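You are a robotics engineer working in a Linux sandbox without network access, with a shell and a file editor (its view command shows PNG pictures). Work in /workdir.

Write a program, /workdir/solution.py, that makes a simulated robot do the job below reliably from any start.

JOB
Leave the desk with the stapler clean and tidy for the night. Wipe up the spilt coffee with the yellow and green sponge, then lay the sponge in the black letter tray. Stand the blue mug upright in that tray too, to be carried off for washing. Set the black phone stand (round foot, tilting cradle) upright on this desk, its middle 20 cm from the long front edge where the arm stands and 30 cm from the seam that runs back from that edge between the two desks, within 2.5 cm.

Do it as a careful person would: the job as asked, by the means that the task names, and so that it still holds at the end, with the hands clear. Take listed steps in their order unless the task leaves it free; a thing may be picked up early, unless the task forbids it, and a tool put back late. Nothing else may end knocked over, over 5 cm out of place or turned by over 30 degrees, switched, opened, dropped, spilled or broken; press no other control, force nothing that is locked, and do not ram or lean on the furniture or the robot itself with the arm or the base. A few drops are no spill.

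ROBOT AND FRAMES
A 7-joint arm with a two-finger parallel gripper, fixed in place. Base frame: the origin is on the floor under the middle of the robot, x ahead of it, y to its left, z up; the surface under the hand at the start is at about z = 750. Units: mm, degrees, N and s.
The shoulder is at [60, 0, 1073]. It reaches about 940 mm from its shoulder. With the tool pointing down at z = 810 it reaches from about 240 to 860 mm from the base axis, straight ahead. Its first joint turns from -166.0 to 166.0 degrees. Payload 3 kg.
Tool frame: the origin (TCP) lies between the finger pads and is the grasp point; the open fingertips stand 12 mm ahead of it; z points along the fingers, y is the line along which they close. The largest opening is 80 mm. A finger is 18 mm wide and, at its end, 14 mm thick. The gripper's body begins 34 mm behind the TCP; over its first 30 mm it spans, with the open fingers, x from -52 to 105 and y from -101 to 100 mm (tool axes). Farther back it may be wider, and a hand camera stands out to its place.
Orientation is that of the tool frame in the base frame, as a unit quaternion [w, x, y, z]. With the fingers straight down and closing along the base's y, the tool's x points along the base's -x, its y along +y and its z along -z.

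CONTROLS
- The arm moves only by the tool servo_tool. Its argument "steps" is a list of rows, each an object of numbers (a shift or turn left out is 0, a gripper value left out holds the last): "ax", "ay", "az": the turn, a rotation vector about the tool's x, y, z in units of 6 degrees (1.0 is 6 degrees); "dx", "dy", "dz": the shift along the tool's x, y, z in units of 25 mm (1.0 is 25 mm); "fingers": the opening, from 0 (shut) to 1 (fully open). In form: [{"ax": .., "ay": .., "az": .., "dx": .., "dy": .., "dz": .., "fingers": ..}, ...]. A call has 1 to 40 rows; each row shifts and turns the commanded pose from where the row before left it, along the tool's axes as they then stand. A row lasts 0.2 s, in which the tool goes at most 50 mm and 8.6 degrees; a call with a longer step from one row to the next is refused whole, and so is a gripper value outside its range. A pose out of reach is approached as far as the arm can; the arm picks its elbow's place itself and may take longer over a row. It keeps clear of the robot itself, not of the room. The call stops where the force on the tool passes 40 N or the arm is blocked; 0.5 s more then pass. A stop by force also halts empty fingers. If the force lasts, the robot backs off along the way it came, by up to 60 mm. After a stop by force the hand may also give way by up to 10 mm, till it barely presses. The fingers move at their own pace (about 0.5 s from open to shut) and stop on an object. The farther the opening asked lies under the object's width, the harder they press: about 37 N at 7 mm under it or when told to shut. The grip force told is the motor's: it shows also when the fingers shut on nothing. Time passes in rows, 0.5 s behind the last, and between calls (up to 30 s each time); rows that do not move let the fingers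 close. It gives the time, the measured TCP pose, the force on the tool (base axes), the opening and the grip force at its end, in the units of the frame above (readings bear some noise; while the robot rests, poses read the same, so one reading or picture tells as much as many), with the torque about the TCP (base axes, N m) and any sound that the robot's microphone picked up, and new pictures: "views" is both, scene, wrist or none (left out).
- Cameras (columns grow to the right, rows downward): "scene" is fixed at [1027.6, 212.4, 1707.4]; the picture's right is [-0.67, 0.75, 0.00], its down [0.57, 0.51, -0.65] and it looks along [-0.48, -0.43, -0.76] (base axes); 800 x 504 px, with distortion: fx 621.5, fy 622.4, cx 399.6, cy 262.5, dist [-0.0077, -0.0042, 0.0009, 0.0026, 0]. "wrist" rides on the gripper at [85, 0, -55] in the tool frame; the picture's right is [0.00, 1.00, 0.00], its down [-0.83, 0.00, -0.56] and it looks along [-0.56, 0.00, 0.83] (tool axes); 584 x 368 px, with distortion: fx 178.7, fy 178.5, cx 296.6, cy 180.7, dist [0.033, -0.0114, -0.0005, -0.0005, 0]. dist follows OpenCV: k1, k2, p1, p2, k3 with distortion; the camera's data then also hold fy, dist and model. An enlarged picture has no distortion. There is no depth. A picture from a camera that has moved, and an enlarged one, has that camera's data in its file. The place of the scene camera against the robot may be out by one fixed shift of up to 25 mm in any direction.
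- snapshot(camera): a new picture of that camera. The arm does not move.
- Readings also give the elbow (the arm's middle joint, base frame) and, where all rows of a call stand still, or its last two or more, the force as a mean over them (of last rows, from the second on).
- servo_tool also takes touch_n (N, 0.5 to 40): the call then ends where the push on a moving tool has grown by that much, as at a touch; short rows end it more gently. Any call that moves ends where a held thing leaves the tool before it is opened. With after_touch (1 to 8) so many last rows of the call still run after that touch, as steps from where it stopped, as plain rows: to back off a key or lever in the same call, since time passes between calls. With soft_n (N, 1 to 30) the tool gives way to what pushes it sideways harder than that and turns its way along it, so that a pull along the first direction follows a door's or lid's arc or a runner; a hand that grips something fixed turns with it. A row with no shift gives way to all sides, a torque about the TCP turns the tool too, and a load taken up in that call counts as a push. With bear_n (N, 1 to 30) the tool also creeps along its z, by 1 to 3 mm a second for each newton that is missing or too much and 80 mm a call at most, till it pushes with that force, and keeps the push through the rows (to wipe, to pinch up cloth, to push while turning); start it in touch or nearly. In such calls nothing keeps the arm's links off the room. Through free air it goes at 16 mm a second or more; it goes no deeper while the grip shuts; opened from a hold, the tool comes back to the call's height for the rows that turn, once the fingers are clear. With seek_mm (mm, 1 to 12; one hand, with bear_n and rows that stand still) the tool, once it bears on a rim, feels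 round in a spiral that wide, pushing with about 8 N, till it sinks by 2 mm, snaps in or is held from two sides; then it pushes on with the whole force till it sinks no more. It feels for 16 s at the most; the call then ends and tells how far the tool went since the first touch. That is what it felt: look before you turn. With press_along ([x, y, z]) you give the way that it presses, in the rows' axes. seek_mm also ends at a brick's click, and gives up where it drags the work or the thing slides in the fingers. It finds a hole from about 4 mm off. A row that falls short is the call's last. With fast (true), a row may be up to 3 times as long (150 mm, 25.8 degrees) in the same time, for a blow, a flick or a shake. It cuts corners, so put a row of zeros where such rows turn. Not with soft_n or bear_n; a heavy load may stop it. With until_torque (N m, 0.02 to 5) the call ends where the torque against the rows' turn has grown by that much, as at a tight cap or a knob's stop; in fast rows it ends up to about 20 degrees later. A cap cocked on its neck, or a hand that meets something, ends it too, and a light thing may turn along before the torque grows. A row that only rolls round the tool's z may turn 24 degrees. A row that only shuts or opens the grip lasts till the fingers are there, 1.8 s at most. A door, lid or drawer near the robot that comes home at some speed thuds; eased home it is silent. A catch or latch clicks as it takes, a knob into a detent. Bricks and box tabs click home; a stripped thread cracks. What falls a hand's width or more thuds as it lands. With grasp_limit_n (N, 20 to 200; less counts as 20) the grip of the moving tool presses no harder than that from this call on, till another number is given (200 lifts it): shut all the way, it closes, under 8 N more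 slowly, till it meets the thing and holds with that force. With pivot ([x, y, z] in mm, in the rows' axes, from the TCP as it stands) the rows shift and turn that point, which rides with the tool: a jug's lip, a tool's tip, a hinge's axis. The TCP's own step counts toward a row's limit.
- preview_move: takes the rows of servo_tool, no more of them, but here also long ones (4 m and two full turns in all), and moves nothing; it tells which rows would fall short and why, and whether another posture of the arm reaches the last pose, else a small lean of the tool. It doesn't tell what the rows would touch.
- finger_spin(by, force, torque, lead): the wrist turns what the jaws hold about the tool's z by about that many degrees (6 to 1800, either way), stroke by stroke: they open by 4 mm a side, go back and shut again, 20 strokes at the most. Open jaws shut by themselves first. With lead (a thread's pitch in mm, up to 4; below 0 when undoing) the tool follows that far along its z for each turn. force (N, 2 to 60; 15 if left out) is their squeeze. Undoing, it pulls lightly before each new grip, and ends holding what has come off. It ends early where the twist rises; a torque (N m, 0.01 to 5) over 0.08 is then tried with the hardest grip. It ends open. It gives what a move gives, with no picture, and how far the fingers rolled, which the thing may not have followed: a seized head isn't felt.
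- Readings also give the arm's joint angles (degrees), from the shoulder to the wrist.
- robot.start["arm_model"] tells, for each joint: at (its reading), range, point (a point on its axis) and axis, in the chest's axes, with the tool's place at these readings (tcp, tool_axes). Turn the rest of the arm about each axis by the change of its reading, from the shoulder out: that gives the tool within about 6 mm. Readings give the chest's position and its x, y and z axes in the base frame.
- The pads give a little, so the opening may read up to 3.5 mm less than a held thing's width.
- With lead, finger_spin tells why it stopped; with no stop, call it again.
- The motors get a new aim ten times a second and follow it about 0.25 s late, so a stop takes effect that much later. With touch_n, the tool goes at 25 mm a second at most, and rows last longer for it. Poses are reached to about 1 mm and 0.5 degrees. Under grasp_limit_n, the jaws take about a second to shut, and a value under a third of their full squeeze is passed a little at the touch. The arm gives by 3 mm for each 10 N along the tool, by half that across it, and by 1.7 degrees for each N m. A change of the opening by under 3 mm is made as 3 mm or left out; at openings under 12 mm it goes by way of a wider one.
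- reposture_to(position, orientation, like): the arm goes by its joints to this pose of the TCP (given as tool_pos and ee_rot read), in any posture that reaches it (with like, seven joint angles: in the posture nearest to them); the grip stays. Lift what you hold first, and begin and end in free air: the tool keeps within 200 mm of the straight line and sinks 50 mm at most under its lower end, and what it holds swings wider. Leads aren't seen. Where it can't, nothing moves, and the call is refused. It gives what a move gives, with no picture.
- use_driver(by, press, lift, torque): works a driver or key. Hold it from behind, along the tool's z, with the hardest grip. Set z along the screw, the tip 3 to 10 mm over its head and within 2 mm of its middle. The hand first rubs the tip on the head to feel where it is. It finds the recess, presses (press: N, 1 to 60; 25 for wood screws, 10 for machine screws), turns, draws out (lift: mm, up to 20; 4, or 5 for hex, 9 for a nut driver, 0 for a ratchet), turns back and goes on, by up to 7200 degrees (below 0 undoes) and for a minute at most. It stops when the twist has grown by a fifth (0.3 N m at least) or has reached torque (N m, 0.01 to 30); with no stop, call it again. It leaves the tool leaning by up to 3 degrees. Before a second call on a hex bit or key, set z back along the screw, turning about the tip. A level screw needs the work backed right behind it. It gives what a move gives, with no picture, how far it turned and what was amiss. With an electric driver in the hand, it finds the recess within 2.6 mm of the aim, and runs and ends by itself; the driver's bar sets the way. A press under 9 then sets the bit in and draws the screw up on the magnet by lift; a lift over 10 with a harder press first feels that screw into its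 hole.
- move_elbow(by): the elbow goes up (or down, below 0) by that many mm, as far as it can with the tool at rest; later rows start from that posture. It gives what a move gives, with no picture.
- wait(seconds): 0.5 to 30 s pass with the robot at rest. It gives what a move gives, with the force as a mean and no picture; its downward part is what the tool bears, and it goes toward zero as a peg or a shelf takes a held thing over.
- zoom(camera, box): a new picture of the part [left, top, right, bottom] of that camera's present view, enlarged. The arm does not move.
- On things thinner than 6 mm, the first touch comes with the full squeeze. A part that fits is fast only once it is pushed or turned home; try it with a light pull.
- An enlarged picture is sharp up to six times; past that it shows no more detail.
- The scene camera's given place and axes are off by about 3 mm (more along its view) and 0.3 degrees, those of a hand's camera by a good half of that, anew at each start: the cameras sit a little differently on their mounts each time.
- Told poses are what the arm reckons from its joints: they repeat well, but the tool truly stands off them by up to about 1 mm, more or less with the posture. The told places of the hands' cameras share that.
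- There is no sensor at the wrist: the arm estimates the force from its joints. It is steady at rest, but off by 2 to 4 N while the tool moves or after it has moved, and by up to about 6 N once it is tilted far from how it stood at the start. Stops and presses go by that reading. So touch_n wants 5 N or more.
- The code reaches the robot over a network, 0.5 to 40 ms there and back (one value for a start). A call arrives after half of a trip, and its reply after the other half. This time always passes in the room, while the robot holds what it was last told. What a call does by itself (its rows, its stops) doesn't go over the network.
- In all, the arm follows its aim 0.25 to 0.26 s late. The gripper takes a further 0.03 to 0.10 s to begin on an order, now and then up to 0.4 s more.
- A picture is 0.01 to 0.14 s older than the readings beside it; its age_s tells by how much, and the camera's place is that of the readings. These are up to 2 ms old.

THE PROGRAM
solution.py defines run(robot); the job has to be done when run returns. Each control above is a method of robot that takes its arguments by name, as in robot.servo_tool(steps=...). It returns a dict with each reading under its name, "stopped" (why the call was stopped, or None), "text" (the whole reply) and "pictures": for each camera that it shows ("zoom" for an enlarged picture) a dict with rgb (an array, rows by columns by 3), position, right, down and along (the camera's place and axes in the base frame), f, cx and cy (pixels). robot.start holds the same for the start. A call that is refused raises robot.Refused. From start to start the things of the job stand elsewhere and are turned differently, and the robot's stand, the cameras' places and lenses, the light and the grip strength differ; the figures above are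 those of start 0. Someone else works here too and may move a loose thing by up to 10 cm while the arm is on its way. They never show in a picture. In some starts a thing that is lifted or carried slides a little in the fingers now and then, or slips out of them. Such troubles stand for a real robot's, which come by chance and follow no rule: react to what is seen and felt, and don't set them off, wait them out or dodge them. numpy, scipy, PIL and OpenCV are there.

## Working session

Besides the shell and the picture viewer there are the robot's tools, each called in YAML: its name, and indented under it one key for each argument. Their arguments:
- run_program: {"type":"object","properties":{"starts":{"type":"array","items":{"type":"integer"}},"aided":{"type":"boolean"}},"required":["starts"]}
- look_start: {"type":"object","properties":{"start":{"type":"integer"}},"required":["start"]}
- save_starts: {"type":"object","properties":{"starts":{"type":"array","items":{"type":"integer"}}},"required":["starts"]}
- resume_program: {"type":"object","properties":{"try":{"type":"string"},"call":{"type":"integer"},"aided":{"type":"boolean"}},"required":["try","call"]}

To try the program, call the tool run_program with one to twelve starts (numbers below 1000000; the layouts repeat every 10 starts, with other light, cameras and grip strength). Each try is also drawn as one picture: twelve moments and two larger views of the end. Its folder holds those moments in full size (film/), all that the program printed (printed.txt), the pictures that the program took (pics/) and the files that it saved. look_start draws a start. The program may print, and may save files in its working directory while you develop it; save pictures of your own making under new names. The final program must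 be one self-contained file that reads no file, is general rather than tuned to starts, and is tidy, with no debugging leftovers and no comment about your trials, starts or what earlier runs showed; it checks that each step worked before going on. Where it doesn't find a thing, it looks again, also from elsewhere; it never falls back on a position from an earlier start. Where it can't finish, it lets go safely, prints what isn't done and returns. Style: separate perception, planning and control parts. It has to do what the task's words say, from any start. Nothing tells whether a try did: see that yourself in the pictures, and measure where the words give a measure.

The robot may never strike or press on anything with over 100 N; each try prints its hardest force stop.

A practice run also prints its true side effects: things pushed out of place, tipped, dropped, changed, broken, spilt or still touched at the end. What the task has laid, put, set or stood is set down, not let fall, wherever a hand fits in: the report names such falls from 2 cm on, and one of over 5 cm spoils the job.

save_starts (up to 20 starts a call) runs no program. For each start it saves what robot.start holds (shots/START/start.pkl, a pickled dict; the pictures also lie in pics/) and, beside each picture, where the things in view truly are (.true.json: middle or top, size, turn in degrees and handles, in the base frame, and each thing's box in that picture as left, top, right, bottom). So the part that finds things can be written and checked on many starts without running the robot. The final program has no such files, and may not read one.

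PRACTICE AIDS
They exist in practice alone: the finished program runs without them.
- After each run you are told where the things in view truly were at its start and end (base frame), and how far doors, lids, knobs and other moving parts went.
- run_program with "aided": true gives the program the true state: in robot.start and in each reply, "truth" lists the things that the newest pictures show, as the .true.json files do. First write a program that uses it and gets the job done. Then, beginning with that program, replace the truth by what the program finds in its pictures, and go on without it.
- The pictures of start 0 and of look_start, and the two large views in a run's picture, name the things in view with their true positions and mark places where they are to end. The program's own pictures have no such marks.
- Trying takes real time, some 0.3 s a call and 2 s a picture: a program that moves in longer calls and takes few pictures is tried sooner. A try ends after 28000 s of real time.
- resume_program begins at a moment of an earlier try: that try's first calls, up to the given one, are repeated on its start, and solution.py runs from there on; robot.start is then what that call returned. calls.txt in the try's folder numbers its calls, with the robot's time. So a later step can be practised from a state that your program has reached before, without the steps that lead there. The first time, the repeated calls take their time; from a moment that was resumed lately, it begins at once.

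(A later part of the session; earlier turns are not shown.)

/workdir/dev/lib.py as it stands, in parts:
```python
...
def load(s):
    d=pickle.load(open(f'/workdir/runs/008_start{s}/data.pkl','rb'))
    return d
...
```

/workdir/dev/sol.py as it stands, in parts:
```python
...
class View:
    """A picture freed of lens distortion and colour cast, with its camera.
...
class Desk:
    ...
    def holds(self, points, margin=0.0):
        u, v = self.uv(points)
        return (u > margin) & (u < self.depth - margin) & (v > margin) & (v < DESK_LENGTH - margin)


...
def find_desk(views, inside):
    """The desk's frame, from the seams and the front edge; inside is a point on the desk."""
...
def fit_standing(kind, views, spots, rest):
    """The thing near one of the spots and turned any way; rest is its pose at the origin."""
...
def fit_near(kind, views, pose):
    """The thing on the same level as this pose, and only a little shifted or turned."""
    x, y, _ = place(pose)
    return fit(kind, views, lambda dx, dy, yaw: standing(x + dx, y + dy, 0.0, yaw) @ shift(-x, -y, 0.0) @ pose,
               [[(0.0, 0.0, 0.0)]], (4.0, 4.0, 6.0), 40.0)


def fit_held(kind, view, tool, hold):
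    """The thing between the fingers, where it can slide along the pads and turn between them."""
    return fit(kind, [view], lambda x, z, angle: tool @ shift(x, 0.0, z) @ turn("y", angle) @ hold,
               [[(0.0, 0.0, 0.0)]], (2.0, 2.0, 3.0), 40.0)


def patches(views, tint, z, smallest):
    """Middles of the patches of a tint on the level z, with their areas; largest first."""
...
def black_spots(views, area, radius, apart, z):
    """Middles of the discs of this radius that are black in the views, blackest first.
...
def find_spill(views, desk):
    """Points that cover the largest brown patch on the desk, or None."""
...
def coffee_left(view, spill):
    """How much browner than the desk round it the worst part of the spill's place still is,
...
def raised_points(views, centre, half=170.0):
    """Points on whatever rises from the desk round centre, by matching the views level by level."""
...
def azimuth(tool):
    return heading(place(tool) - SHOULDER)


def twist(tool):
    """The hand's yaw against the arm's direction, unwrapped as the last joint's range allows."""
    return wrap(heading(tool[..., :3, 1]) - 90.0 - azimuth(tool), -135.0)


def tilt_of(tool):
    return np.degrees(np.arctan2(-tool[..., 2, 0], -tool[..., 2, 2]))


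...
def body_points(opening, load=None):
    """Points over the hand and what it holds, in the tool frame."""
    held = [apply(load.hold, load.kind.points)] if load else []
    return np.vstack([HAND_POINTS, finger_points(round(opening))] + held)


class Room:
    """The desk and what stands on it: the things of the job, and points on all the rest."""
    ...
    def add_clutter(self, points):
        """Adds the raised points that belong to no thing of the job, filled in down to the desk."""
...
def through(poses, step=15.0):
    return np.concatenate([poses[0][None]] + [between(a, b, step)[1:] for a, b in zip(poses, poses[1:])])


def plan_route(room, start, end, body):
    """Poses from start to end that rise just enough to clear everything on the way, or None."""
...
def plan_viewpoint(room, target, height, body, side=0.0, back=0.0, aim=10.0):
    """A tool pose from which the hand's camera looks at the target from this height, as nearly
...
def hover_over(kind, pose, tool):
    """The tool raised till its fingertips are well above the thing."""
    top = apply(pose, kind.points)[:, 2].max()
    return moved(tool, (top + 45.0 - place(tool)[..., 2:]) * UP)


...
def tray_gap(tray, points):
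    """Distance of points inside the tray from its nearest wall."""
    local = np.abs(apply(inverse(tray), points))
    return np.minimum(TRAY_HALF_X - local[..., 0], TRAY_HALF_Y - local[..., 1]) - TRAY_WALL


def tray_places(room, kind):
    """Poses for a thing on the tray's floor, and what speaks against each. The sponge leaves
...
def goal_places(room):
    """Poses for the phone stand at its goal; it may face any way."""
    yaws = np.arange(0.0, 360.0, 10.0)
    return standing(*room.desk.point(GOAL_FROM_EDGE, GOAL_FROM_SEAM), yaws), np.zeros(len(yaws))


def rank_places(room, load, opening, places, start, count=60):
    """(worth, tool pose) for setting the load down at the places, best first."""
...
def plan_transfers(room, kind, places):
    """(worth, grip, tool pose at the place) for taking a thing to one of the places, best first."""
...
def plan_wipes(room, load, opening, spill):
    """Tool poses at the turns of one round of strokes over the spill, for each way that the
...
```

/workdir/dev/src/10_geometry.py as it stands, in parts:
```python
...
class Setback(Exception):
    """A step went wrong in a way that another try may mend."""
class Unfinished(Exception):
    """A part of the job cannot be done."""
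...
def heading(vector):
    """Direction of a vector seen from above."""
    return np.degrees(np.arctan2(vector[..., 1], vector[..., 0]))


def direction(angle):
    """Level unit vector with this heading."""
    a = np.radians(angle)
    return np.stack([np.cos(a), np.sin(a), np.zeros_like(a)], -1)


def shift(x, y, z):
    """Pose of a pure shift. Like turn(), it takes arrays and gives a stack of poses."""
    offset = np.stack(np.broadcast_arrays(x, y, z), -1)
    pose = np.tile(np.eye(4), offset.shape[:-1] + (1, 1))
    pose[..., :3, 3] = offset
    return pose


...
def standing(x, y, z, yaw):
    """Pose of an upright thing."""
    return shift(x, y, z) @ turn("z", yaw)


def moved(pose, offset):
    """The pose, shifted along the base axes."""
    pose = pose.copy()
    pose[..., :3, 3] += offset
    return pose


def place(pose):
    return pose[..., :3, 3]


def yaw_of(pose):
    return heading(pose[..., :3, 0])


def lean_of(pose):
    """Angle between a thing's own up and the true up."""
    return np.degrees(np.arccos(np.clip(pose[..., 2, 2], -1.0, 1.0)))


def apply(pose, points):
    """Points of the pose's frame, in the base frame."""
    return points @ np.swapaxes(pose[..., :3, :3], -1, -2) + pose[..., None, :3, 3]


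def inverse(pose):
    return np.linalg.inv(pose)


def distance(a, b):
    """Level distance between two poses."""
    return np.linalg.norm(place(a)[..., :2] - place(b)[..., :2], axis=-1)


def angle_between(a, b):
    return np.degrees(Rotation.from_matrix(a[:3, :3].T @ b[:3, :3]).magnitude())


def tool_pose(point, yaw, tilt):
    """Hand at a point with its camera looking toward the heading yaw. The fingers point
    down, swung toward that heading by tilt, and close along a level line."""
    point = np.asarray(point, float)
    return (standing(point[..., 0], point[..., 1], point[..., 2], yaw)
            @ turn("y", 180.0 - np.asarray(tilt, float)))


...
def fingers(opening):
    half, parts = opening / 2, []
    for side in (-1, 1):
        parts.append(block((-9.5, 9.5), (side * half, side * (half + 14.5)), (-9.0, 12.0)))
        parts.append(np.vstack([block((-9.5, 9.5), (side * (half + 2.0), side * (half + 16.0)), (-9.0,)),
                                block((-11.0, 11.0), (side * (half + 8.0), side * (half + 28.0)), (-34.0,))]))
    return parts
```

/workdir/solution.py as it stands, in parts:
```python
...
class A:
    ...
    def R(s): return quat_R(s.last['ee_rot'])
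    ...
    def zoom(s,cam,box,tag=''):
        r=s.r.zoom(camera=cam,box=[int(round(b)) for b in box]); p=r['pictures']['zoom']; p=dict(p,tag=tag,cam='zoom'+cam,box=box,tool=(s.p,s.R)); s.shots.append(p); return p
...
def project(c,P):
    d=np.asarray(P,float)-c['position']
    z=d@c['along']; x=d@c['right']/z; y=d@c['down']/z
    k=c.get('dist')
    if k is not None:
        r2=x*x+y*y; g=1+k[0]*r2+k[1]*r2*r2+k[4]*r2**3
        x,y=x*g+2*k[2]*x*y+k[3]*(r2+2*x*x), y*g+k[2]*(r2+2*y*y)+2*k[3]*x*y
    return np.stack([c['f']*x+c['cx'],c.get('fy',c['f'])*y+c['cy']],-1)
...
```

```bash
cd /workdir/dev; cat > src/40_control.py <<'E'


# ======================================================================================
# Control
# ======================================================================================

ROWS_PER_CALL = 40
ROW_SHIFT_UNIT, ROW_TURN_UNIT = 25.0, 6.0


def rows_along(poses, longest, widest=7.5):
    """Servo rows from pose to pose, none longer than longest or turning by more than widest."""
    rows = []
    for a, b in zip(poses, poses[1:]):
        way = a[:3, :3].T @ (place(b) - place(a))
        spin = Rotation.from_matrix(a[:3, :3].T @ b[:3, :3]).as_rotvec()
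        size = max(np.linalg.norm(way) / longest, np.degrees(np.linalg.norm(spin)) / widest)
        count = int(np.ceil(size - 1e-3))
        for i in range(count):
            step = Rotation.from_rotvec(-spin * i / count).apply(way) / count / ROW_SHIFT_UNIT
            angles = np.degrees(spin) / count / ROW_TURN_UNIT
            rows.append(dict(zip(("dx", "dy", "dz", "ax", "ay", "az"), map(float, (*step, *angles)))))
    return rows


class Arm:
    """The robot's controls in terms of poses, and what its hand holds."""

    def __init__(self, robot):
        self.robot = robot
        self.state = robot.start
        self.load = None

    @property
    def tool(self):
        pose = shift(*np.array(self.state["tool_pos"], float))
        pose[:3, :3] = Rotation.from_quat(np.roll(self.state["ee_rot"], -1)).as_matrix()
        return pose

    @property
    def opening(self):
        return float(self.state["width"])

    @property
    def body(self):
        return body_points(self.opening, self.load)

    def reaches(self, poses):
        """Whether the arm can follow straight lines through these poses."""
        line = through([self.tool, *poses], 60.0)
        keep = np.unique(np.linspace(0, len(line) - 1, ROWS_PER_CALL).astype(int))
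        rows = rows_along(line[keep], 1000.0, 90.0)[:ROWS_PER_CALL]
        try:
            return not rows or not self.robot.preview_move(steps=rows).get("would fall short")
        except self.robot.Refused:
            return False

    def servo(self, poses, step, **options):
        """Goes through the poses; tells why it stopped on the way, if it did."""
        rows = rows_along([self.tool, *poses], step)
        for first in range(0, len(rows), ROWS_PER_CALL):
            self.state = self.robot.servo_tool(steps=rows[first:first + ROWS_PER_CALL], **options)
            if self.state["stopped"]:
                return self.state["stopped"]
        return None

    def follow(self, poses, step=35.0):
        """Goes through the poses, and makes sure that it has arrived."""
        stopped = self.servo(poses, step)
        if not stopped and self.misses(poses[-1], 2.0, 1.0):
            stopped = self.servo(poses[-1:], 10.0)
        if stopped or self.misses(poses[-1], 6.0, 3.0):
            raise Setback(stopped or "the arm fell short of its aim")

    def misses(self, pose, length, angle):
        return np.linalg.norm(place(self.tool) - place(pose)) > length or angle_between(self.tool, pose) > angle

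    def feel_toward(self, pose, step, force):
        """Goes toward a pose slowly; tells whether it touched something first."""
        return bool(self.servo([pose], step, touch_n=force))

    def set_fingers(self, opening):
        self.state = self.robot.servo_tool(steps=[{"fingers": opening / FULL_OPENING}])

    def rub(self, poses, force):
        """Goes through the poses while bearing down."""
        down = [float(value) for value in -self.tool[2, :3]]
        level = [moved(pose, (place(self.tool)[2] - place(pose)[2]) * UP) for pose in poses]
        return self.servo(level, 16.0, bear_n=force, press_along=down)

    def in_the_way(self, with_load):
        parts = [PALM] + fingers(self.opening)
        if self.load and with_load:
            parts += [apply(self.load.hold, part) for part in self.load.kind.parts]
        return [apply(self.tool, part) for part in parts]

    def look(self, past_load=True):
        """The hand camera's whole view."""
        return View(self.robot.snapshot(camera="wrist")["pictures"]["wrist"], self.in_the_way(past_load))

    def look_closer(self, view, target, width):
        """An enlargement of the hand camera's view that shows this width round the target."""
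        pixels = width * view.focal[0] / ((target - view.position) @ view.axes[:, 2])
        size = view.size * np.clip(pixels / view.size[1], 0.25, 0.9)
        corner = np.clip(view.project(target) - size / 2, 0.0, view.size - size)
        box = [int(value) for value in (*corner, *(corner + size))]
        return View(self.robot.zoom(camera="wrist", box=box)["pictures"]["zoom"], self.in_the_way(True))

    def look_from_room(self):
        return View(self.robot.snapshot(camera="scene")["pictures"]["scene"])
E
cat > src/50_job.py <<'E'


# ======================================================================================
# The job
# ======================================================================================

TRIES = 6
GOOD_MATCH = {"sponge": 0.75, "mug": 0.68, "phone stand": 0.68, "tray": 0.72}
WIPE_FORCE = 7.0
WIPE_ROUNDS = 5
CLEAN_BROWNNESS = 0.05


class Job:
    def __init__(self, robot):
        self.arm = Arm(robot)
        self.room = None
        self.spill = None

    # ---- Moving ------------------------------------------------------------------------

    def travel(self, end):
        route = plan_route(self.room, self.arm.tool, end, self.arm.body)
        if route is None:
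            raise Setback("there is no free way")
        self.arm.follow(route[1:] if self.arm.load else np.concatenate([route[1:-1:2], route[-2:]]))

    def view_from(self, target, height, **offsets):
        viewpoint = plan_viewpoint(self.room, target, height, self.arm.body, **offsets)
        if viewpoint is None:
            raise Setback("there is no place to look from")
        self.travel(viewpoint)
        return self.arm.look()

    # ---- Finding -----------------------------------------------------------------------

    def view_from_high_up(self, facing):
        viewpoint = tool_pose(SHOULDER + 400.0 * direction(facing) + 110.0 * UP, facing, -13.0)
        raised = moved(self.arm.tool, max(1120.0 - place(self.arm.tool)[2], 0.0) * UP)
        self.arm.follow(through([raised, viewpoint], 35.0))
        return self.arm.look()

    def survey(self):
        """Finds the desk and all that stands on it."""
        views, landmarks = [], []
        facing = azimuth(self.arm.tool)
        for swing in (None, 0.0, -45.0, 45.0, -90.0, 90.0):
            view = self.arm.look_from_room() if swing is None else self.view_from_high_up(np.clip(facing + swing, -140, 140))
            landmarks = [point for name in ("sponge", "mug")
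                         for point in patches([view], KINDS[name].tint, DESK_Z + 30.0, 1500.0)[:1]
                         if np.linalg.norm(point - SHOULDER) < 1100.0]
            if landmarks:
                break
        else:
            raise Setback("neither the sponge nor the mug is to be seen")
        inside = np.mean(landmarks, 0)
        for swing in (35.0, 5.0, -25.0, 65.0, -55.0):
            views.append(self.view_from_high_up(np.clip(heading(inside - SHOULDER) + swing, -150.0, 150.0)))
            desk = find_desk(views, inside) if len(views) >= 3 else None
            if desk:
                break
        else:
            raise Setback("the desk's edge and seam are not to be seen")
        self.room = Room(desk)
        self.spill = find_spill(views, desk)
        for name in ("tray", "mug", "sponge", "phone stand"):
            self.locate(name, views)

    def likely_spots(self, kind, views, near=None):
        """Where the views show something of the thing's colour and size on the desk."""
        def area(points):
            on_desk = self.room.desk.holds(points, -30.0 if kind.tint != "black" else 5.0)
            if kind.name == "phone stand" and "tray" in self.room.things:
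                on_desk &= tray_gap(self.room.things["tray"], points) < -25.0
            return on_desk & (near is None or np.linalg.norm((points - near)[..., :2], axis=-1) < 140.0)

        if kind.name == "tray":
            return black_spots(views, area, 110.0, 200.0, DESK_Z + 20.0)
        if kind.name == "phone stand":
            return black_spots(views, area, 22.0, 20.0 if near is not None else 110.0, DESK_Z + 8.0)
        return [spot for spot in patches(views, kind.tint, DESK_Z + kind.height / 2, 600.0) if area(spot)][:3]

    def inspect(self, kind, spot):
        """Looks closely round a spot from several sides, and gives the thing's pose if it is there."""
        height, width, offsets = {
            "sponge": (280.0, 300.0, [(0.0, 30.0)]),
            "mug": (300.0, 300.0, [(-80.0, 110.0), (80.0, 110.0)]),
            "tray": (420.0, 600.0, [(0.0, 60.0)]),
            "phone stand": (280.0, 260.0, [(-60.0, 70.0), (60.0, 70.0), (60.0, 190.0), (-60.0, 190.0)])}[kind.name]
        target = np.array([spot[0], spot[1], DESK_Z + 20.0])
        views = [self.arm.look_closer(self.view_from(target, height, side=side, back=back), target, width)
                 for side, back in offsets]
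        spots = self.likely_spots(kind, views, target)
        if not spots:
            return None, views
        level = DESK_Z + TRAY_FLOOR * (kind.name != "tray" and self.in_tray(spots[0]))
        return fit_standing(kind, views, spots, shift(0.0, 0.0, level)), views

    def in_tray(self, points):
        return "tray" in self.room.things and bool((tray_gap(self.room.things["tray"], np.atleast_2d(points)) > -3.0).all())

    def overview(self):
        desk = self.room.desk
        return [self.view_from_high_up(heading(desk.point(300.0, v) - SHOULDER)) for v in (300.0, 600.0, 950.0)]

    def locate(self, name, views=None):
        """Finds a thing where it was last seen, or else wherever the desk shows its like."""
        kind = KINDS[name]

        def spots():
            if name in self.room.things:
                yield place(self.room.things[name])
            yield from self.likely_spots(kind, views or self.overview())[:4]

        for spot in spots():
            for _ in range(2):
                sighting, close_views = self.inspect(kind, spot)
                if sighting is None or np.linalg.norm((place(sighting.pose) - spot)[:2]) < 60.0:
                    break
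                spot = place(sighting.pose)
            if sighting and sighting.match > GOOD_MATCH[name] and sighting.seen > 0.7:
                self.room.things[name] = sighting.pose
                if name == "phone stand":
                    self.room.add_clutter(raised_points(close_views, place(sighting.pose)))
                return sighting.pose
        raise Setback(f"the {name} is not to be found")

    def confirm(self, kind, tolerance):
        """Makes sure that a thing still is where it was seen."""
        pose = self.room.things[kind.name]
        sighting = fit_near(kind, [self.arm.look()], pose)
        if sighting.seen > 0.25 and (sighting.match < 0.5 or distance(sighting.pose, pose) > tolerance):
            raise Setback(f"the {kind.name} has moved")

    # ---- Handling ----------------------------------------------------------------------

    def pick_up(self, name, places):
        """Takes a thing in such a grip that it can be set down at one of the places."""
        kind, arm = KINDS[name], self.arm
        pose = self.room.things[name]
        for _, grip, release in plan_transfers(self.room, kind, places):
            grasp = pose @ grip.tool
            hover = hover_over(kind, pose, grasp)
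            if arm.reaches([hover, grasp, hover, moved(release, 80.0 * UP), release]):
                break
        else:
            raise Setback(f"there is no way to take the {name}")
        arm.set_fingers(grip.opening)
        self.travel(hover)
        self.confirm(kind, 8.0)
        if arm.feel_toward(grasp, 5.0, 7.0):
            raise Setback(f"the hand met something above the {name}")
        self.confirm(kind, 8.0)
        arm.set_fingers(grip.closed)
        if abs(arm.opening - grip.width) > 5.0:
            raise Setback(f"the fingers did not get the {name}")
        arm.load = Load(kind, grip.hold)
        del self.room.things[name]
        arm.follow([moved(arm.tool, 20.0 * UP)], 6.0)
        self.check_hold()

    def check_hold(self):
        """Measures how the thing now sits between the fingers."""
        arm = self.arm
        sighting = fit_held(arm.load.kind, arm.look(past_load=False), arm.tool, arm.load.hold)
        if sighting.match < 0.5:
            raise Setback(f"the {arm.load.kind.name} is not between the fingers")

    def set_down(self, places):
        arm, kind = self.arm, self.arm.load.kind
        opening = min(arm.opening + 44.0, FULL_OPENING) if kind.name != "mug" else 36.0
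        for _, release in rank_places(self.room, arm.load, opening, places, arm.tool)[:8]:
            if arm.reaches([moved(arm.tool, 60.0 * UP), moved(release, 80.0 * UP), release]):
                break
        else:
            raise Setback(f"there is no place for the {kind.name}")
        self.travel(moved(release, 25.0 * UP))
        self.check_hold()
        if not arm.feel_toward(moved(release, -10.0 * UP), 2.0, 5.0):
            raise Setback(f"the {kind.name} found nothing to stand on")
        pose = release @ arm.load.hold
        arm.set_fingers(opening)
        arm.load = None
        self.room.things[kind.name] = pose
        arm.follow([hover_over(kind, pose, arm.tool)], 10.0)

    def recover(self):
        """Gets the hand free after a setback."""
        arm = self.arm
        if arm.load:
            kind = arm.load.kind
            self.room.things[kind.name] = standing(*place(arm.tool @ arm.load.hold)[:2], DESK_Z, 0.0)
            arm.load = None
        arm.set_fingers(min(arm.opening + 36.0, FULL_OPENING))
        arm.servo([moved(arm.tool, max(DESK_Z + 150.0 - place(arm.tool)[2], 0.0) * UP)], 10.0)

    # ---- The steps ---------------------------------------------------------------------

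    def hold_sponge(self):
        if not self.arm.load:
            self.locate("sponge")
            self.pick_up("sponge", tray_places(self.room, KINDS["sponge"]))

    def wipe_up(self):
        arm = self.arm
        if not arm.load:
            target = self.spill.mean(0)
            self.spill = find_spill([self.view_from(target, 280.0, side=side, back=30.0) for side in (-60.0, 60.0)],
                                    self.room.desk) if self.spill is not None else None
        self.hold_sponge()
        for strokes in plan_wipes(self.room, arm.load, arm.opening, self.spill)[:8]:
            if arm.reaches([moved(strokes[0], 60.0 * UP), *strokes]):
                break
        else:
            raise Setback("there is no room to wipe")
        self.travel(moved(strokes[0], 20.0 * UP))
        if not arm.feel_toward(moved(strokes[0], -8.0 * UP), 2.5, 5.0):
            raise Setback("the sponge did not meet the desk")
        for number in range(WIPE_ROUNDS):
            if arm.rub(strokes if number % 2 == 0 else strokes[::-1], WIPE_FORCE):
                raise Setback("the wiping was stopped")
        arm.follow([moved(arm.tool, 25.0 * UP)], 10.0)
        self.check_hold()
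        brownness, seen = coffee_left(self.view_from(self.spill.mean(0), 210.0, back=20.0, aim=24.0), self.spill)
        if brownness > CLEAN_BROWNNESS or seen < 0.8:
            raise Setback("there is coffee left")

    def put_away_sponge(self):
        self.hold_sponge()
        self.set_down(tray_places(self.room, KINDS["sponge"]))
        self.locate("sponge")

    def put_away_mug(self):
        self.locate("tray")
        self.locate("mug")
        places = tray_places(self.room, KINDS["mug"])
        self.pick_up("mug", places)
        self.set_down(places)
        self.locate("mug")

    def set_up_stand(self):
        self.locate("phone stand")
        self.pick_up("phone stand", goal_places(self.room))
        self.set_down(goal_places(self.room))
        self.locate("phone stand")

    def attempt(self, step):
        for _ in range(TRIES):
            try:
                return step()
            except Setback as setback:
                print(f"Trying again, since {setback}.")
                self.recover()
        raise Unfinished(step.__name__)


def run(robot):
    job = Job(robot)
    try:
        for step in (job.survey, job.wipe_up, job.put_away_sponge, job.put_away_mug, job.set_up_stand):
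            job.attempt(step)
    except Unfinished as reason:
        print("Not done:", reason)
E
cat > devwrap.py <<'E'


# ---- development wrapper ----
import pickle, time, traceback, sys, io
np.set_printoptions(precision=1, suppress=True, linewidth=200)
_LOG=open('log.txt','w'); _PICS=[]; _CNT=[0]; _ROB=[None]; _JOB=[None]; _TRUTH={}
def _log(*a):
    print('[%3d %5.1f]'%(_CNT[0],_ROB[0].clock),*a,file=_LOG); _LOG.flush()
def _ps(p):
    return '(%.1f %.1f %.1f y%.0f l%.0f)'%(*place(p),yaw_of(p),lean_of(p))
def _ts(p):
    return '(%.1f %.1f %.1f tw%.0f t%.0f)'%(*place(p),twist(p),tilt_of(p))
class _Proxy:
    def __init__(s,r): s.r=r; s.start=r.start; s.Refused=r.Refused; s.clock=0.; s.last=r.start; s.note(r.start)
    def note(s,out):
        for t in out.get('truth',[]) or []:
            c=t.get('centre',t.get('top')); n=t['name']
            if c is None or 'desk' in n or 'chair' in n: continue
            key=(tuple(c[:2]) if 'tray' in n else tuple(c),t.get('yaw'),t.get('tilt'))
            if _TRUTH.get(n)!=key and _ROB[0]: _log('      TRUTH',n,*key)
            _TRUTH[n]=key
    def __getattr__(s,name):
        f=getattr(s.r,name)
        def call(**kw):
            out=f(**kw); _CNT[0]+=1; s.clock=out.get('clock',s.clock)
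            if name=='servo_tool':
                s.last=out
                _log('   servo',len(kw['steps']),{k:v for k,v in kw.items() if k not in('steps','press_along')} or '',out['tool_pos'],'F',out['wrist_force'],'w',out['width'],out['finger_force'],'q',np.round(out['joint angles']).astype(int).tolist(),out['stopped'] or '',out.get('sound') or '')
                if 'sound' in out['text'].lower() or 'hear' in out['text'].lower(): _log('   TEXT',out['text'][:400].replace('\n',' | '))
            if name=='preview_move' and out.get('would fall short'): _log('   preview',str(out.get('would fall short'))[:200])
            for k,p in (out.get('pictures') or {}).items():
                a=_JOB[0].arm
                _PICS.append(dict(p,call=_CNT[0],cam=k,T=a.tool,width=a.opening,load=a.load and (a.load.kind.name,a.load.hold),truth=out.get('truth'),rgb=cv2.imencode('.jpg',np.ascontiguousarray(p['rgb']),[1,97])[1]))
            s.note(out)
            return out
        return call
def _wrap_fn(name,fmt):
    f=globals()[name]
    def g(*a,**k):
        t=time.process_time(); r=f(*a,**k); _log(' ',name,fmt(a,r),'%.1fs'%(time.process_time()-t)); return r
    globals()[name]=g
_sg=lambda a,r:'%s %s m%.2f s%.2f'%(a[0].name,_ps(r.pose),r.match,r.seen)
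_wrap_fn('fit_standing',_sg)
_wrap_fn('fit_near',lambda a,r:_sg(a,r)+' d%.1f'%distance(r.pose,a[2]))
def _held(a,r):
    d=inverse(a[2])@r.pose@inverse(a[3]); return _sg(a,r)+' dx%.1f dz%.1f rot%.1f'%(d[0,3],d[2,3],np.degrees(np.arctan2(d[0,2],d[0,0])))
_wrap_fn('fit_held',_held)
_wrap_fn('find_desk',lambda a,r:r and (r.corner,'yaw %.2f depth %.1f'%(r.yaw,r.depth)))
_wrap_fn('find_spill',lambda a,r:None if r is None else (r.mean(0),len(r)*4))
_wrap_fn('coffee_left',lambda a,r:'%.3f %.2f'%r)
_wrap_fn('raised_points',lambda a,r:len(r))
_wrap_fn('plan_transfers',lambda a,r:'%s n%d '%(a[1].name,len(r))+(' w%.0f op%.0f width%.0f %s -> %s'%(r[0][0],r[0][1].opening,r[0][1].width,_ts(a[0].things[a[1].name]@r[0][1].tool),_ts(r[0][2])) if r else ''))
_wrap_fn('plan_wipes',lambda a,r:len(r))
def _wrap_m(name):
    f=getattr(Job,name)
    def g(self,*a,**k):
        _log(name.upper(),*[x for x in a if isinstance(x,str)])
        try: return f(self,*a,**k)
        except Setback as e:
            if not hasattr(e,'seen'): e.seen=1; _log('!! SETBACK',e)
            raise
    g.__name__=name; setattr(Job,name,g)
for _n in [n for n in vars(Job) if n in ('survey','locate','pick_up','set_down','recover','wipe_up','put_away_sponge','put_away_mug','set_up_stand','overview','check_hold','right','final_check')]: _wrap_m(_n)
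_init=Job.__init__
def _init2(self,r): _init(self,r); _JOB[0]=self
Job.__init__=_init2
_run=run
def run(robot):
    p=_Proxy(robot); _ROB[0]=p; t=time.time()
    try: _run(p)
    except Exception: _log(traceback.format_exc()); print(traceback.format_exc()[-600:])
    finally:
        j=_JOB[0]; R=j.room
        pickle.dump(dict(pics=_PICS,start=robot.start,spill=j.spill,desk=R and vars(R.desk),things=R and R.things,clutter=R and R.clutter),open('dev.pkl','wb'))
        _log('END real %.0f s'%(time.time()-t))
E
cat > build.sh <<'E'
#!/bin/bash
cd /workdir/dev
if [ "$1" = final ]; then cat src/*.py > ../solution.py; else cat src/*.py devwrap.py > ../solution.py; fi
python -c "import ast;ast.parse(open('../solution.py').read())"; python -m pyflakes ../solution.py 2>/dev/null | head; wc -l ../solution.py
E
chmod +x build.sh; ./build.sh
```

```text
1346 ../solution.py
```

run_program:
  starts: [102]
  aided: true

```text
start 102: the program ran to its end; ended at 100 s after 73 calls; force stops 1, the hardest at 40 N; side effects: sponge is still touched; picture: runs/011_start102/film.png
truly, at the start (base frame, mm): sponge middle [363.0, -295.0, 766.0]; letter tray top [368.0, -584.0, 754.0], turned 172.0 degrees; mug middle [716.0, -421.0, 797.0], turned 165.0 degrees; phone stand middle [809.0, -201.0, 760.0], turned -14.0 degrees; front right desk top [540.0, -400.0, 750.0], turned -90.0 degrees; stapler arm middle [736.0, -126.0, 792.0], turned to 0.0 degrees (shut 0.0, open 7.0); letter tray middle [368.0, -584.0, 782.0], turned 172.0 degrees
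truly, at the end (base frame, mm): sponge middle [538.0, -321.0, 784.0]; letter tray top [368.0, -584.0, 754.0], turned 172.0 degrees; mug middle [716.0, -421.0, 797.0], turned 165.0 degrees; phone stand middle [809.0, -201.0, 760.0], turned -14.0 degrees; front right desk top [540.0, -400.0, 750.0], turned -90.0 degrees; stapler arm middle [736.0, -126.0, 792.0], turned to 0.0 degrees (shut 0.0, open 7.0); staple magazine middle [736.0, -123.0, 771.0], turned to -0.0 degrees (shut 0.0, open 6.0); stapler middle [736.0, -124.0, 763.0], turned -81.0 degrees; phone stand cradle middle [808.0, -196.0, 787.0], turned to 0.0 degrees (shut 0.0, open 50.0); letter tray middle [368.0, -584.0, 782.0], turned 172.0 degrees; phone clamp middle [792.0, -546.0, 763.0], turned -91.0 degrees; camera ball head middle [793.0, -89.0, 767.0], turned -90.0 degrees; ball head camera plate middle [817.0, -108.0, 767.0], turned to -0.0 degrees (shut 0.0, open 120.0); clamp jaw middle [830.0, -547.0, 761.0], slid to -0.0 (shut 0.0, open 32.0)
truly, parts that move: stapler arm turns from 0 (shut) to 7 (open) degrees: 0 at the start, 0 to 0 on the way, 0 at the end; clamp jaw slides from 0 (shut) to 32 (open) mm: -0 at the start, -0 to -0 on the way, -0 at the end; phone stand cradle turns from 0 (shut) to 50 (open) degrees: 0 at the start, 0 to 0 on the way, 0 at the end; staple magazine turns from 0 (shut) to 6 (open) degrees: -0 at the start, -0 to -0 on the way, -0 at the end; ball head camera plate turns from 0 (shut) to 120 (open) degrees: -0 at the start, -0 to -0 on the way, -0 at the end; ball head thumb screw turns from 0 (shut) to 180 (open) degrees: 0 at the start, 0 to 0 on the way, 0 at the end; front right office chair backrest turns from 0 (shut) to 2 (open) degrees: -0 at the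 start, -0 to -0 on the way, -0 at the end; front right office chair seat turns from 0 (shut) to 12 (open) degrees: -0 at the start, -0 to -0 on the way, -0 at the end
Trying again, since the wiping was stopped.
,**k)
                ~^^^^^^^^^^^^^
  File "solution.py", line 1219, in wipe_up
    for strokes in plan_wipes(self.room, arm.load, arm.opening, self.spill)[:8]:
                   ~~~~~~~~~~^^^^^^^^^^^^^^^^^^^^^^^^^^^^^^^^^^^^^^^^^^^^^^
  File "solution.py", line 1311, in g
    t=time.process_time(); r=f(*a,**k); _log(' ',name,fmt(a,r),'%.1fs'%(time.process_time()-t)); return r
                             ~^^^^^^^^
  File "solution.py", line 887, in plan_wipes
    frame = standing(*spill.mean(0), yaw)
                      ^^^^^^^^^^
AttributeError: 'NoneType' object has no attribute 'mean'
```

```bash
cd /workdir/runs/011_start102; cut -c1-260 log.txt | sed -n '1,200p' | grep -v '^ *File\|^    ' | awk 'NR<8 || !/servo/ || NR>45'
```

```text
[  0   0.0] SURVEY
[  1   0.0]       TRUTH letter tray (368.0, -584.0) 172.0 None
[  1   0.0]       TRUTH letter tray (368.0, -584.0) 172.0 0
[  2   2.9]    servo 10  [459.7, -14.0, 1183.4] F [0.2, 1.5, -1.0] w 80.0 0.1 q [22, -22, -20, 121, -6, 92, 6]  
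[  2   2.9]       TRUTH letter tray (368.0, -584.0) 172.0 None
[  4   4.7]    servo 6  [398.7, -213.0, 1182.9] F [0.2, 1.0, -1.7] w 80.0 0.0 q [8, -25, -33, 121, -11, 93, 12]  
[  6   6.6]    servo 6  [246.9, -352.9, 1182.8] F [0.0, 2.8, -1.0] w 80.0 0.2 q [-7, -30, -44, 121, -17, 95, 18]  
[  7   6.6]   find_desk (array([244.5, 196.1, 750. ]), 'yaw 0.02 depth 609.4') 0.7s
[  7   6.6]   find_spill (array([ 525.8, -321. ,  750. ]), 3952) 0.1s
[  7   6.6] LOCATE tray
[  8  10.5]       TRUTH letter tray (368.0, -584.0) 172.0 0
[  9  10.5]       TRUTH letter tray (368.0, -584.0) 172.0 None
[  9  10.5]       TRUTH letter tray (368.0, -584.0) 172.0 0
[ 10  10.5]       TRUTH letter tray (368.0, -584.0) 172.0 None
[ 10  10.5]       TRUTH letter tray (368.0, -584.0) 172.0 0
[ 10  10.5]   fit_standing tray (364.4 -582.7 750.0 y172 l0) m0.87 s1.00 0.3s
[ 10  10.5] LOCATE mug
[ 11  14.0]       TRUTH letter tray (368.0, -584.0) 172.0 None
[ 11  14.0]       TRUTH phone clamp (792.0, -546.0, 763.0) -91.0 0
[ 11  14.0]       TRUTH clamp jaw (830.0, -547.0, 761.0) None None
[ 11  14.0]       TRUTH phone stand cradle (808.0, -196.0, 787.0) None None
[ 11  14.0]       TRUTH letter tray (368.0, -584.0) 172.0 0
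[ 11  14.0]       TRUTH staple magazine (736.0, -123.0, 771.0) None None
[ 11  14.0]       TRUTH stapler (736.0, -124.0, 763.0) -81.0 0
[ 12  14.7]       TRUTH letter tray (368.0, -584.0) 172.0 None
[ 12  14.7]       TRUTH letter tray (368.0, -584.0) 172.0 0
[ 13  14.7]       TRUTH letter tray (368.0, -584.0) 172.0 None
[ 13  14.7]       TRUTH letter tray (368.0, -584.0) 172.0 0
[ 14  14.7]       TRUTH letter tray (368.0, -584.0) 172.0 None
[ 14  14.7]       TRUTH letter tray (368.0, -584.0) 172.0 0
[ 15  16.6]       TRUTH letter tray (368.0, -584.0) 172.0 None
[ 15  16.6]       TRUTH ball head camera plate (817.0, -108.0, 767.0) None None
[ 15  16.6]       TRUTH camera ball head (793.0, -89.0, 767.0) -90.0 0
[ 15  16.6]       TRUTH ball head thumb screw (796.0, -61.0, 768.0) None None
[ 17  16.6]   fit_standing mug (730.0 -426.0 750.0 y166 l0) m0.89 s1.00 1.1s
[ 17  16.6] LOCATE sponge
[ 18  21.2]       TRUTH letter tray (368.0, -584.0) 172.0 0
[ 19  21.9]       TRUTH letter tray (368.0, -584.0) 172.0 None
[ 19  21.9]       TRUTH letter tray (368.0, -584.0) 172.0 0
[ 20  21.9]       TRUTH letter tray (368.0, -584.0) 172.0 None
[ 20  21.9]       TRUTH letter tray (368.0, -584.0) 172.0 0
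[ 21  21.9]       TRUTH letter tray (368.0, -584.0) 172.0 None
[ 21  21.9]       TRUTH letter tray (368.0, -584.0) 172.0 0
[ 21  21.9]   fit_standing sponge (359.7 -294.8 750.0 y84 l0) m0.98 s1.00 0.1s
[ 21  21.9] LOCATE phone stand
[ 22  26.3]    servo 14  [771.5, -256.7, 986.8] F [0.3, 1.5, -0.5] w 80.0 0.1 q [-1, 54, -36, 54, 28, 84, -15]  
[ 22  26.3]       TRUTH letter tray (368.0, -584.0) 172.0 None
[ 23  27.1]    servo 1  [770.2, -255.2, 989.2] F [-0.1, 1.3, 1.3] w 80.0 0.0 q [-1, 54, -36, 55, 28, 83, -15]  
[ 26  28.9]    servo 6  [801.0, -140.2, 987.9] F [-0.8, 1.6, -3.1] w 80.0 0.0 q [8, 53, -36, 56, 28, 82, -6]  
[ 26  28.9]       TRUTH furniture screw (843.0, 156.0, 756.0) -110.0 11
[ 29  30.2]    servo 3  [727.5, -119.7, 1010.5] F [0.9, -0.7, -1.6] w 80.0 0.1 q [30, 28, -45, 102, 25, 50, -10]  
[ 32  31.9]    servo 5  [696.6, -234.5, 1010.8] F [1.7, 2.4, -1.1] w 80.0 0.0 q [18, 28, -45, 101, 26, 51, -21]  
[ 34  31.9]   fit_standing phone stand (806.2 -202.6 750.0 y-13 l0) m0.89 s1.00 3.4s
[ 34  31.9]   raised_points 1563 0.7s
[ 34  31.9] WIPE_UP
[ 35  39.6]    servo 9  [519.2, -388.2, 951.5] F [-0.4, 1.4, -1.5] w 80.0 0.1 q [0, 37, -49, 96, 24, 79, -21]  
[ 35  39.6]       TRUTH letter tray (368.0, -584.0) 172.0 0
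[ 36  39.6]       TRUTH letter tray (368.0, -584.0) 172.0 None
[ 36  39.6]       TRUTH letter tray (368.0, -584.0) 172.0 0
[ 37  41.2]    servo 5  [586.8, -291.4, 951.1] F [-0.4, 0.0, -0.8] w 80.0 0.0 q [9, 36, -47, 96, 25, 79, -11]  
[ 37  41.2]       TRUTH letter tray (368.0, -584.0) 172.0 None
[ 37  41.2]       TRUTH letter tray (368.0, -584.0) 172.0 0
[ 38  41.2]       TRUTH letter tray (368.0, -584.0) 172.0 None
[ 38  41.2]       TRUTH letter tray (368.0, -584.0) 172.0 0
[ 38  41.2]   find_spill (array([ 527.2, -320.3,  750. ]), 4012) 0.1s
[ 38  41.2] LOCATE sponge
[ 39  43.5]    servo 8  [384.4, -318.1, 970.8] F [2.4, 0.5, -1.1] w 80.0 0.1 q [22, 5, -68, 129, 5, 67, -4]  
[ 39  43.5]       TRUTH letter tray (368.0, -584.0) 172.0 None
[ 39  43.5]       TRUTH letter tray (368.0, -584.0) 172.0 0
[ 40  43.5]       TRUTH letter tray (368.0, -584.0) 172.0 None
[ 40  43.5]       TRUTH letter tray (368.0, -584.0) 172.0 0
[ 41  43.5]       TRUTH letter tray (368.0, -584.0) 172.0 None
[ 41  43.5]       TRUTH letter tray (368.0, -584.0) 172.0 0
[ 41  43.5]   fit_standing sponge (359.5 -294.8 750.0 y84 l0) m0.98 s1.00 0.1s
[ 41  43.5] PICK_UP sponge
[ 41  43.5]   plan_transfers sponge n5  w104 op80 width38 (359.5 -294.8 772.0 tw-51 t0) -> (377.6 -493.7 776.0 tw-41 t0) 0.4s
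[ 42  43.5]       TRUTH letter tray (368.0, -584.0) 172.0 None
[ 42  43.5]       TRUTH letter tray (368.0, -584.0) 172.0 0
[ 43  45.1]    servo 1  [384.3, -318.0, 970.8] F [2.6, -0.2, -1.5] w 80.0 0.1 q [22, 5, -67, 129, 4, 67, -4]  
[ 43  45.1]       TRUTH letter tray (368.0, -584.0) 172.0 None
[ 43  45.1]       TRUTH letter tray (368.0, -584.0) 172.0 0
[ 44  48.4]    servo 13  [359.8, -295.7, 828.0] F [-0.8, 0.8, -0.3] w 80.0 0.1 q [18, 18, -56, 150, 40, 24, 23]  
[ 44  48.4]       TRUTH letter tray (368.0, -584.0) 172.0 None
[ 44  48.4]       TRUTH letter tray (368.0, -584.0) 172.0 0
[ 45  48.4]       TRUTH letter tray (368.0, -584.0) 172.0 None
[ 45  48.4]       TRUTH letter tray (368.0, -584.0) 172.0 0
[ 45  48.4]   fit_near sponge (362.2 -291.8 750.0 y84 l0) m0.97 s1.00 d4.1 0.0s
[ 46  51.5]    servo 12 {'touch_n': 7.0} [360.0, -294.5, 771.3] F [-0.2, 2.3, 0.6] w 80.0 0.1 q [4, 28, -38, 146, 56, 20, 10]  
[ 46  51.5]       TRUTH letter tray (368.0, -584.0) 172.0 None
[ 46  51.5]       TRUTH letter tray (368.0, -584.0) 172.0 0
[ 47  51.5]       TRUTH letter tray (368.0, -584.0) 172.0 None
[ 47  51.5]       TRUTH letter tray (368.0, -584.0) 172.0 0
[ 47  51.5]   fit_near sponge (364.2 -291.5 750.0 y88 l0) m0.83 s0.94 d5.8 0.0s
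[ 48  53.2]    servo 1  [360.2, -294.1, 771.3] F [0.6, 2.6, 0.1] w 38.3 7.5 q [4, 28, -38, 146, 56, 20, 10]  
[ 48  53.2]       TRUTH sponge (359.0, -295.0, 767.0) None None
[ 48  53.2]       TRUTH letter tray (368.0, -584.0) 172.0 None
[ 48  53.2]       TRUTH letter tray (368.0, -584.0) 172.0 0
[ 49  54.5]    servo 4  [360.4, -293.9, 791.5] F [-0.6, 1.7, -2.1] w 38.4 7.9 q [8, 24, -43, 147, 51, 22, 15]  
[ 49  54.5]       TRUTH sponge (360.0, -295.0, 786.0) None None
[ 49  54.5]       TRUTH letter tray (368.0, -584.0) 172.0 None
[ 49  54.5]       TRUTH letter tray (368.0, -584.0) 172.0 0
[ 49  54.5] CHECK_HOLD
[ 50  54.5]       TRUTH letter tray (368.0, -584.0) 172.0 None
[ 50  54.5]       TRUTH letter tray (368.0, -584.0) 172.0 0
[ 50  54.5]   fit_held sponge (361.0 -287.8 759.9 y84 l16) m0.90 s0.79 dx-0.1 dz10.5 rot16.2 0.0s
[ 50  54.5]   plan_wipes 23 2.6s
[ 51  54.5]       TRUTH letter tray (368.0, -584.0) 172.0 None
[ 51  54.5]       TRUTH letter tray (368.0, -584.0) 172.0 0
[ 52  64.0]    servo 31  [533.8, -287.2, 792.1] F [-0.4, 0.9, -0.3] w 38.4 7.6 q [-10, 31, -20, 125, 22, 28, -76]  
[ 52  64.0]       TRUTH sponge (534.0, -287.0, 787.0) None None
[ 52  64.0]       TRUTH letter tray (368.0, -584.0) 172.0 None
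[ 52  64.0]       TRUTH letter tray (368.0, -584.0) 172.0 0
[ 53  66.9]    servo 12 {'touch_n': 5.0} [532.9, -286.7, 769.7] F [2.3, 2.4, 1.2] w 38.5 7.8 q [-11, 34, -18, 124, 24, 26, -78] stopped in row 12: the force on the tool changed by as much as was asked; the commanded pose now lies on the row's line, as far alon
[ 53  66.9]       TRUTH sponge (533.0, -286.0, 766.0) None None
[ 53  66.9]       TRUTH letter tray (368.0, -584.0) 172.0 None
[ 53  66.9]       TRUTH letter tray (368.0, -584.0) 172.0 0
[ 54  73.7]    servo 31 {'bear_n': 7.0} [559.7, -334.9, 762.8] F [-5.4, -2.1, 8.8] w 38.4 7.4 q [-17, 40, -16, 113, 21, 30, -78]  
[ 54  73.7]       TRUTH sponge (559.0, -335.0, 766.0) None None
[ 54  73.7]       TRUTH letter tray (368.0, -584.0) 172.0 None
[ 54  73.7]       TRUTH letter tray (368.0, -584.0) 172.0 0
[ 55  77.3]    servo 31 {'bear_n': 7.0} [539.5, -323.8, 764.1] F [0.2, -0.6, 0.5] w 38.4 7.4 q [-18, 37, -15, 118, 20, 27, -78] stopped in row 16: the force on the tool passed its limit at 40 N (the readings are from after the stop); the commanded pose is now 
[ 55  77.3]       TRUTH sponge (539.0, -324.0, 766.0) None None
[ 55  77.3]       TRUTH letter tray (368.0, -584.0) 172.0 None
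[ 55  77.3]       TRUTH letter tray (368.0, -584.0) 172.0 0
[ 55  77.3] !! SETBACK the wiping was stopped
[ 55  77.3] RECOVER
[ 56  78.2]    servo 1  [539.7, -323.5, 762.8] F [2.5, 0.2, -2.4] w 74.4 0.1 q [-18, 37, -15, 118, 20, 27, -78]  
[ 56  78.2]       TRUTH sponge (539.0, -323.0, 766.0) None None
[ 56  78.2]       TRUTH letter tray (368.0, -584.0) 172.0 None
[ 56  78.2]       TRUTH letter tray (368.0, -584.0) 172.0 0
[ 57  81.5]    servo 14  [539.9, -323.0, 900.1] F [0.0, 2.2, -1.7] w 74.4 0.1 q [-13, 20, -21, 121, 11, 41, -71]  
[ 57  81.5]       TRUTH sponge (539.0, -324.0, 766.0) None None
[ 57  81.5]       TRUTH letter tray (368.0, -584.0) 172.0 None
[ 57  81.5]       TRUTH letter tray (368.0, -584.0) 172.0 0
[ 57  81.5] WIPE_UP
[ 58  85.2]    servo 16  [521.0, -389.7, 951.3] F [0.3, 2.1, -1.6] w 74.4 0.1 q [-11, 32, -34, 96, 15, 76, -15]  
[ 58  85.2]       TRUTH letter tray (368.0, -584.0) 172.0 None
[ 58  85.2]       TRUTH letter tray (368.0, -584.0) 172.0 0
[ 59  85.2]       TRUTH letter tray (368.0, -584.0) 172.0 None
[ 59  85.2]       TRUTH letter tray (368.0, -584.0) 172.0 0
[ 60  87.0]    servo 5  [589.0, -289.1, 952.2] F [-0.4, 0.2, -0.2] w 74.4 0.0 q [-4, 31, -30, 96, 16, 77, -5]  
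[ 60  87.0]       TRUTH letter tray (368.0, -584.0) 172.0 None
[ 60  87.0]       TRUTH letter tray (368.0, -584.0) 172.0 0
[ 61  87.0]       TRUTH letter tray (368.0, -584.0) 172.0 None
[ 61  87.0]       TRUTH letter tray (368.0, -584.0) 172.0 0
[ 61  87.0]   find_spill None 0.1s
[ 61  87.0] LOCATE sponge
[ 62  88.3]    servo 3  [567.7, -342.5, 970.1] F [0.3, 1.4, -2.5] w 74.4 0.1 q [-8, 31, -32, 92, 15, 80, -10]  
[ 62  88.3]       TRUTH letter tray (368.0, -584.0) 172.0 None
[ 62  88.3]       TRUTH letter tray (368.0, -584.0) 172.0 0
[ 63  88.3]       TRUTH letter tray (368.0, -584.0) 172.0 None
[ 63  88.3]       TRUTH letter tray (368.0, -584.0) 172.0 0
[ 64  88.3]       TRUTH letter tray (368.0, -584.0) 172.0 None
[ 64  88.3]       TRUTH letter tray (368.0, -584.0) 172.0 0
[ 64  88.3]   fit_standing sponge (535.8 -324.0 750.0 y-150 l0) m0.98 s1.00 0.1s
[ 64  88.3] PICK_UP sponge
[ 64  88.3]   plan_transfers sponge n5  w108 op80 width38 (535.8 -324.0 772.0 tw64 t0) -> (413.3 -498.9 776.0 tw61 t0) 0.5s
[ 65  88.3]       TRUTH letter tray (368.0, -584.0) 172.0 None
[ 65  88.3]       TRUTH letter tray (368.0, -584.0) 172.0 0
[ 66  90.1]    servo 1  [567.4, -343.0, 970.3] F [0.7, 1.1, -2.7] w 80.0 0.0 q [-8, 31, -32, 92, 15, 80, -10]  
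[ 66  90.1]       TRUTH letter tray (368.0, -584.0) 172.0 None
[ 66  90.1]       TRUTH letter tray (368.0, -584.0) 172.0 0
[ 67  93.8]    servo 16  [536.4, -324.7, 827.4] F [0.3, 0.6, -1.2] w 80.0 0.0 q [-16, 28, -17, 121, 15, 33, -74]  
[ 67  93.8]       TRUTH letter tray (368.0, -584.0) 172.0 None
[ 67  93.8]       TRUTH letter tray (368.0, -584.0) 172.0 0
[ 68  93.8]       TRUTH letter tray (368.0, -584.0) 172.0 None
[ 68  93.8]       TRUTH letter tray (368.0, -584.0) 172.0 0
[ 68  93.8]   fit_near sponge (537.8 -326.3 750.0 y-150 l0) m0.96 s1.00 d3.0 0.0s
[ 69  96.8]    servo 12 {'touch_n': 7.0} [536.3, -323.9, 772.1] F [2.4, 0.8, -1.2] w 80.0 0.0 q [-19, 35, -14, 120, 18, 27, -76]  
[ 69  96.8]       TRUTH letter tray (368.0, -584.0) 172.0 None
[ 69  96.8]       TRUTH letter tray (368.0, -584.0) 172.0 0
[ 70  96.8]       TRUTH letter tray (368.0, -584.0) 172.0 None
[ 70  96.8]       TRUTH letter tray (368.0, -584.0) 172.0 0
[ 70  96.8]   fit_near sponge (536.4 -324.6 750.0 y-146 l0) m0.73 s0.94 d0.9 0.0s
[ 71  98.6]    servo 1  [536.2, -323.5, 772.5] F [1.6, 0.6, -1.5] w 38.3 7.7 q [-19, 35, -14, 120, 18, 27, -76]  
[ 71  98.6]       TRUTH sponge (538.0, -322.0, 767.0) None None
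[ 71  98.6]       TRUTH letter tray (368.0, -584.0) 172.0 None
[ 71  98.6]       TRUTH letter tray (368.0, -584.0) 172.0 0
[ 72  99.9]    servo 4  [535.6, -323.2, 791.8] F [-0.8, 2.7, -2.9] w 38.3 7.9 q [-18, 32, -15, 120, 17, 29, -76]  
[ 72  99.9]       TRUTH sponge (538.0, -321.0, 784.0) None None
[ 72  99.9]       TRUTH letter tray (368.0, -584.0) 172.0 None
[ 72  99.9]       TRUTH letter tray (368.0, -584.0) 172.0 0
[ 72  99.9] CHECK_HOLD
[ 73  99.9]       TRUTH letter tray (368.0, -584.0) 172.0 None
[ 73  99.9]       TRUTH letter tray (368.0, -584.0) 172.0 0
[ 73  99.9]   fit_held sponge (530.8 -326.0 754.1 y-150 l23) m0.89 s0.82 dx-2.9 dz17.5 rot23.2 0.0s
[ 73  99.9] Traceback (most recent call last):
```

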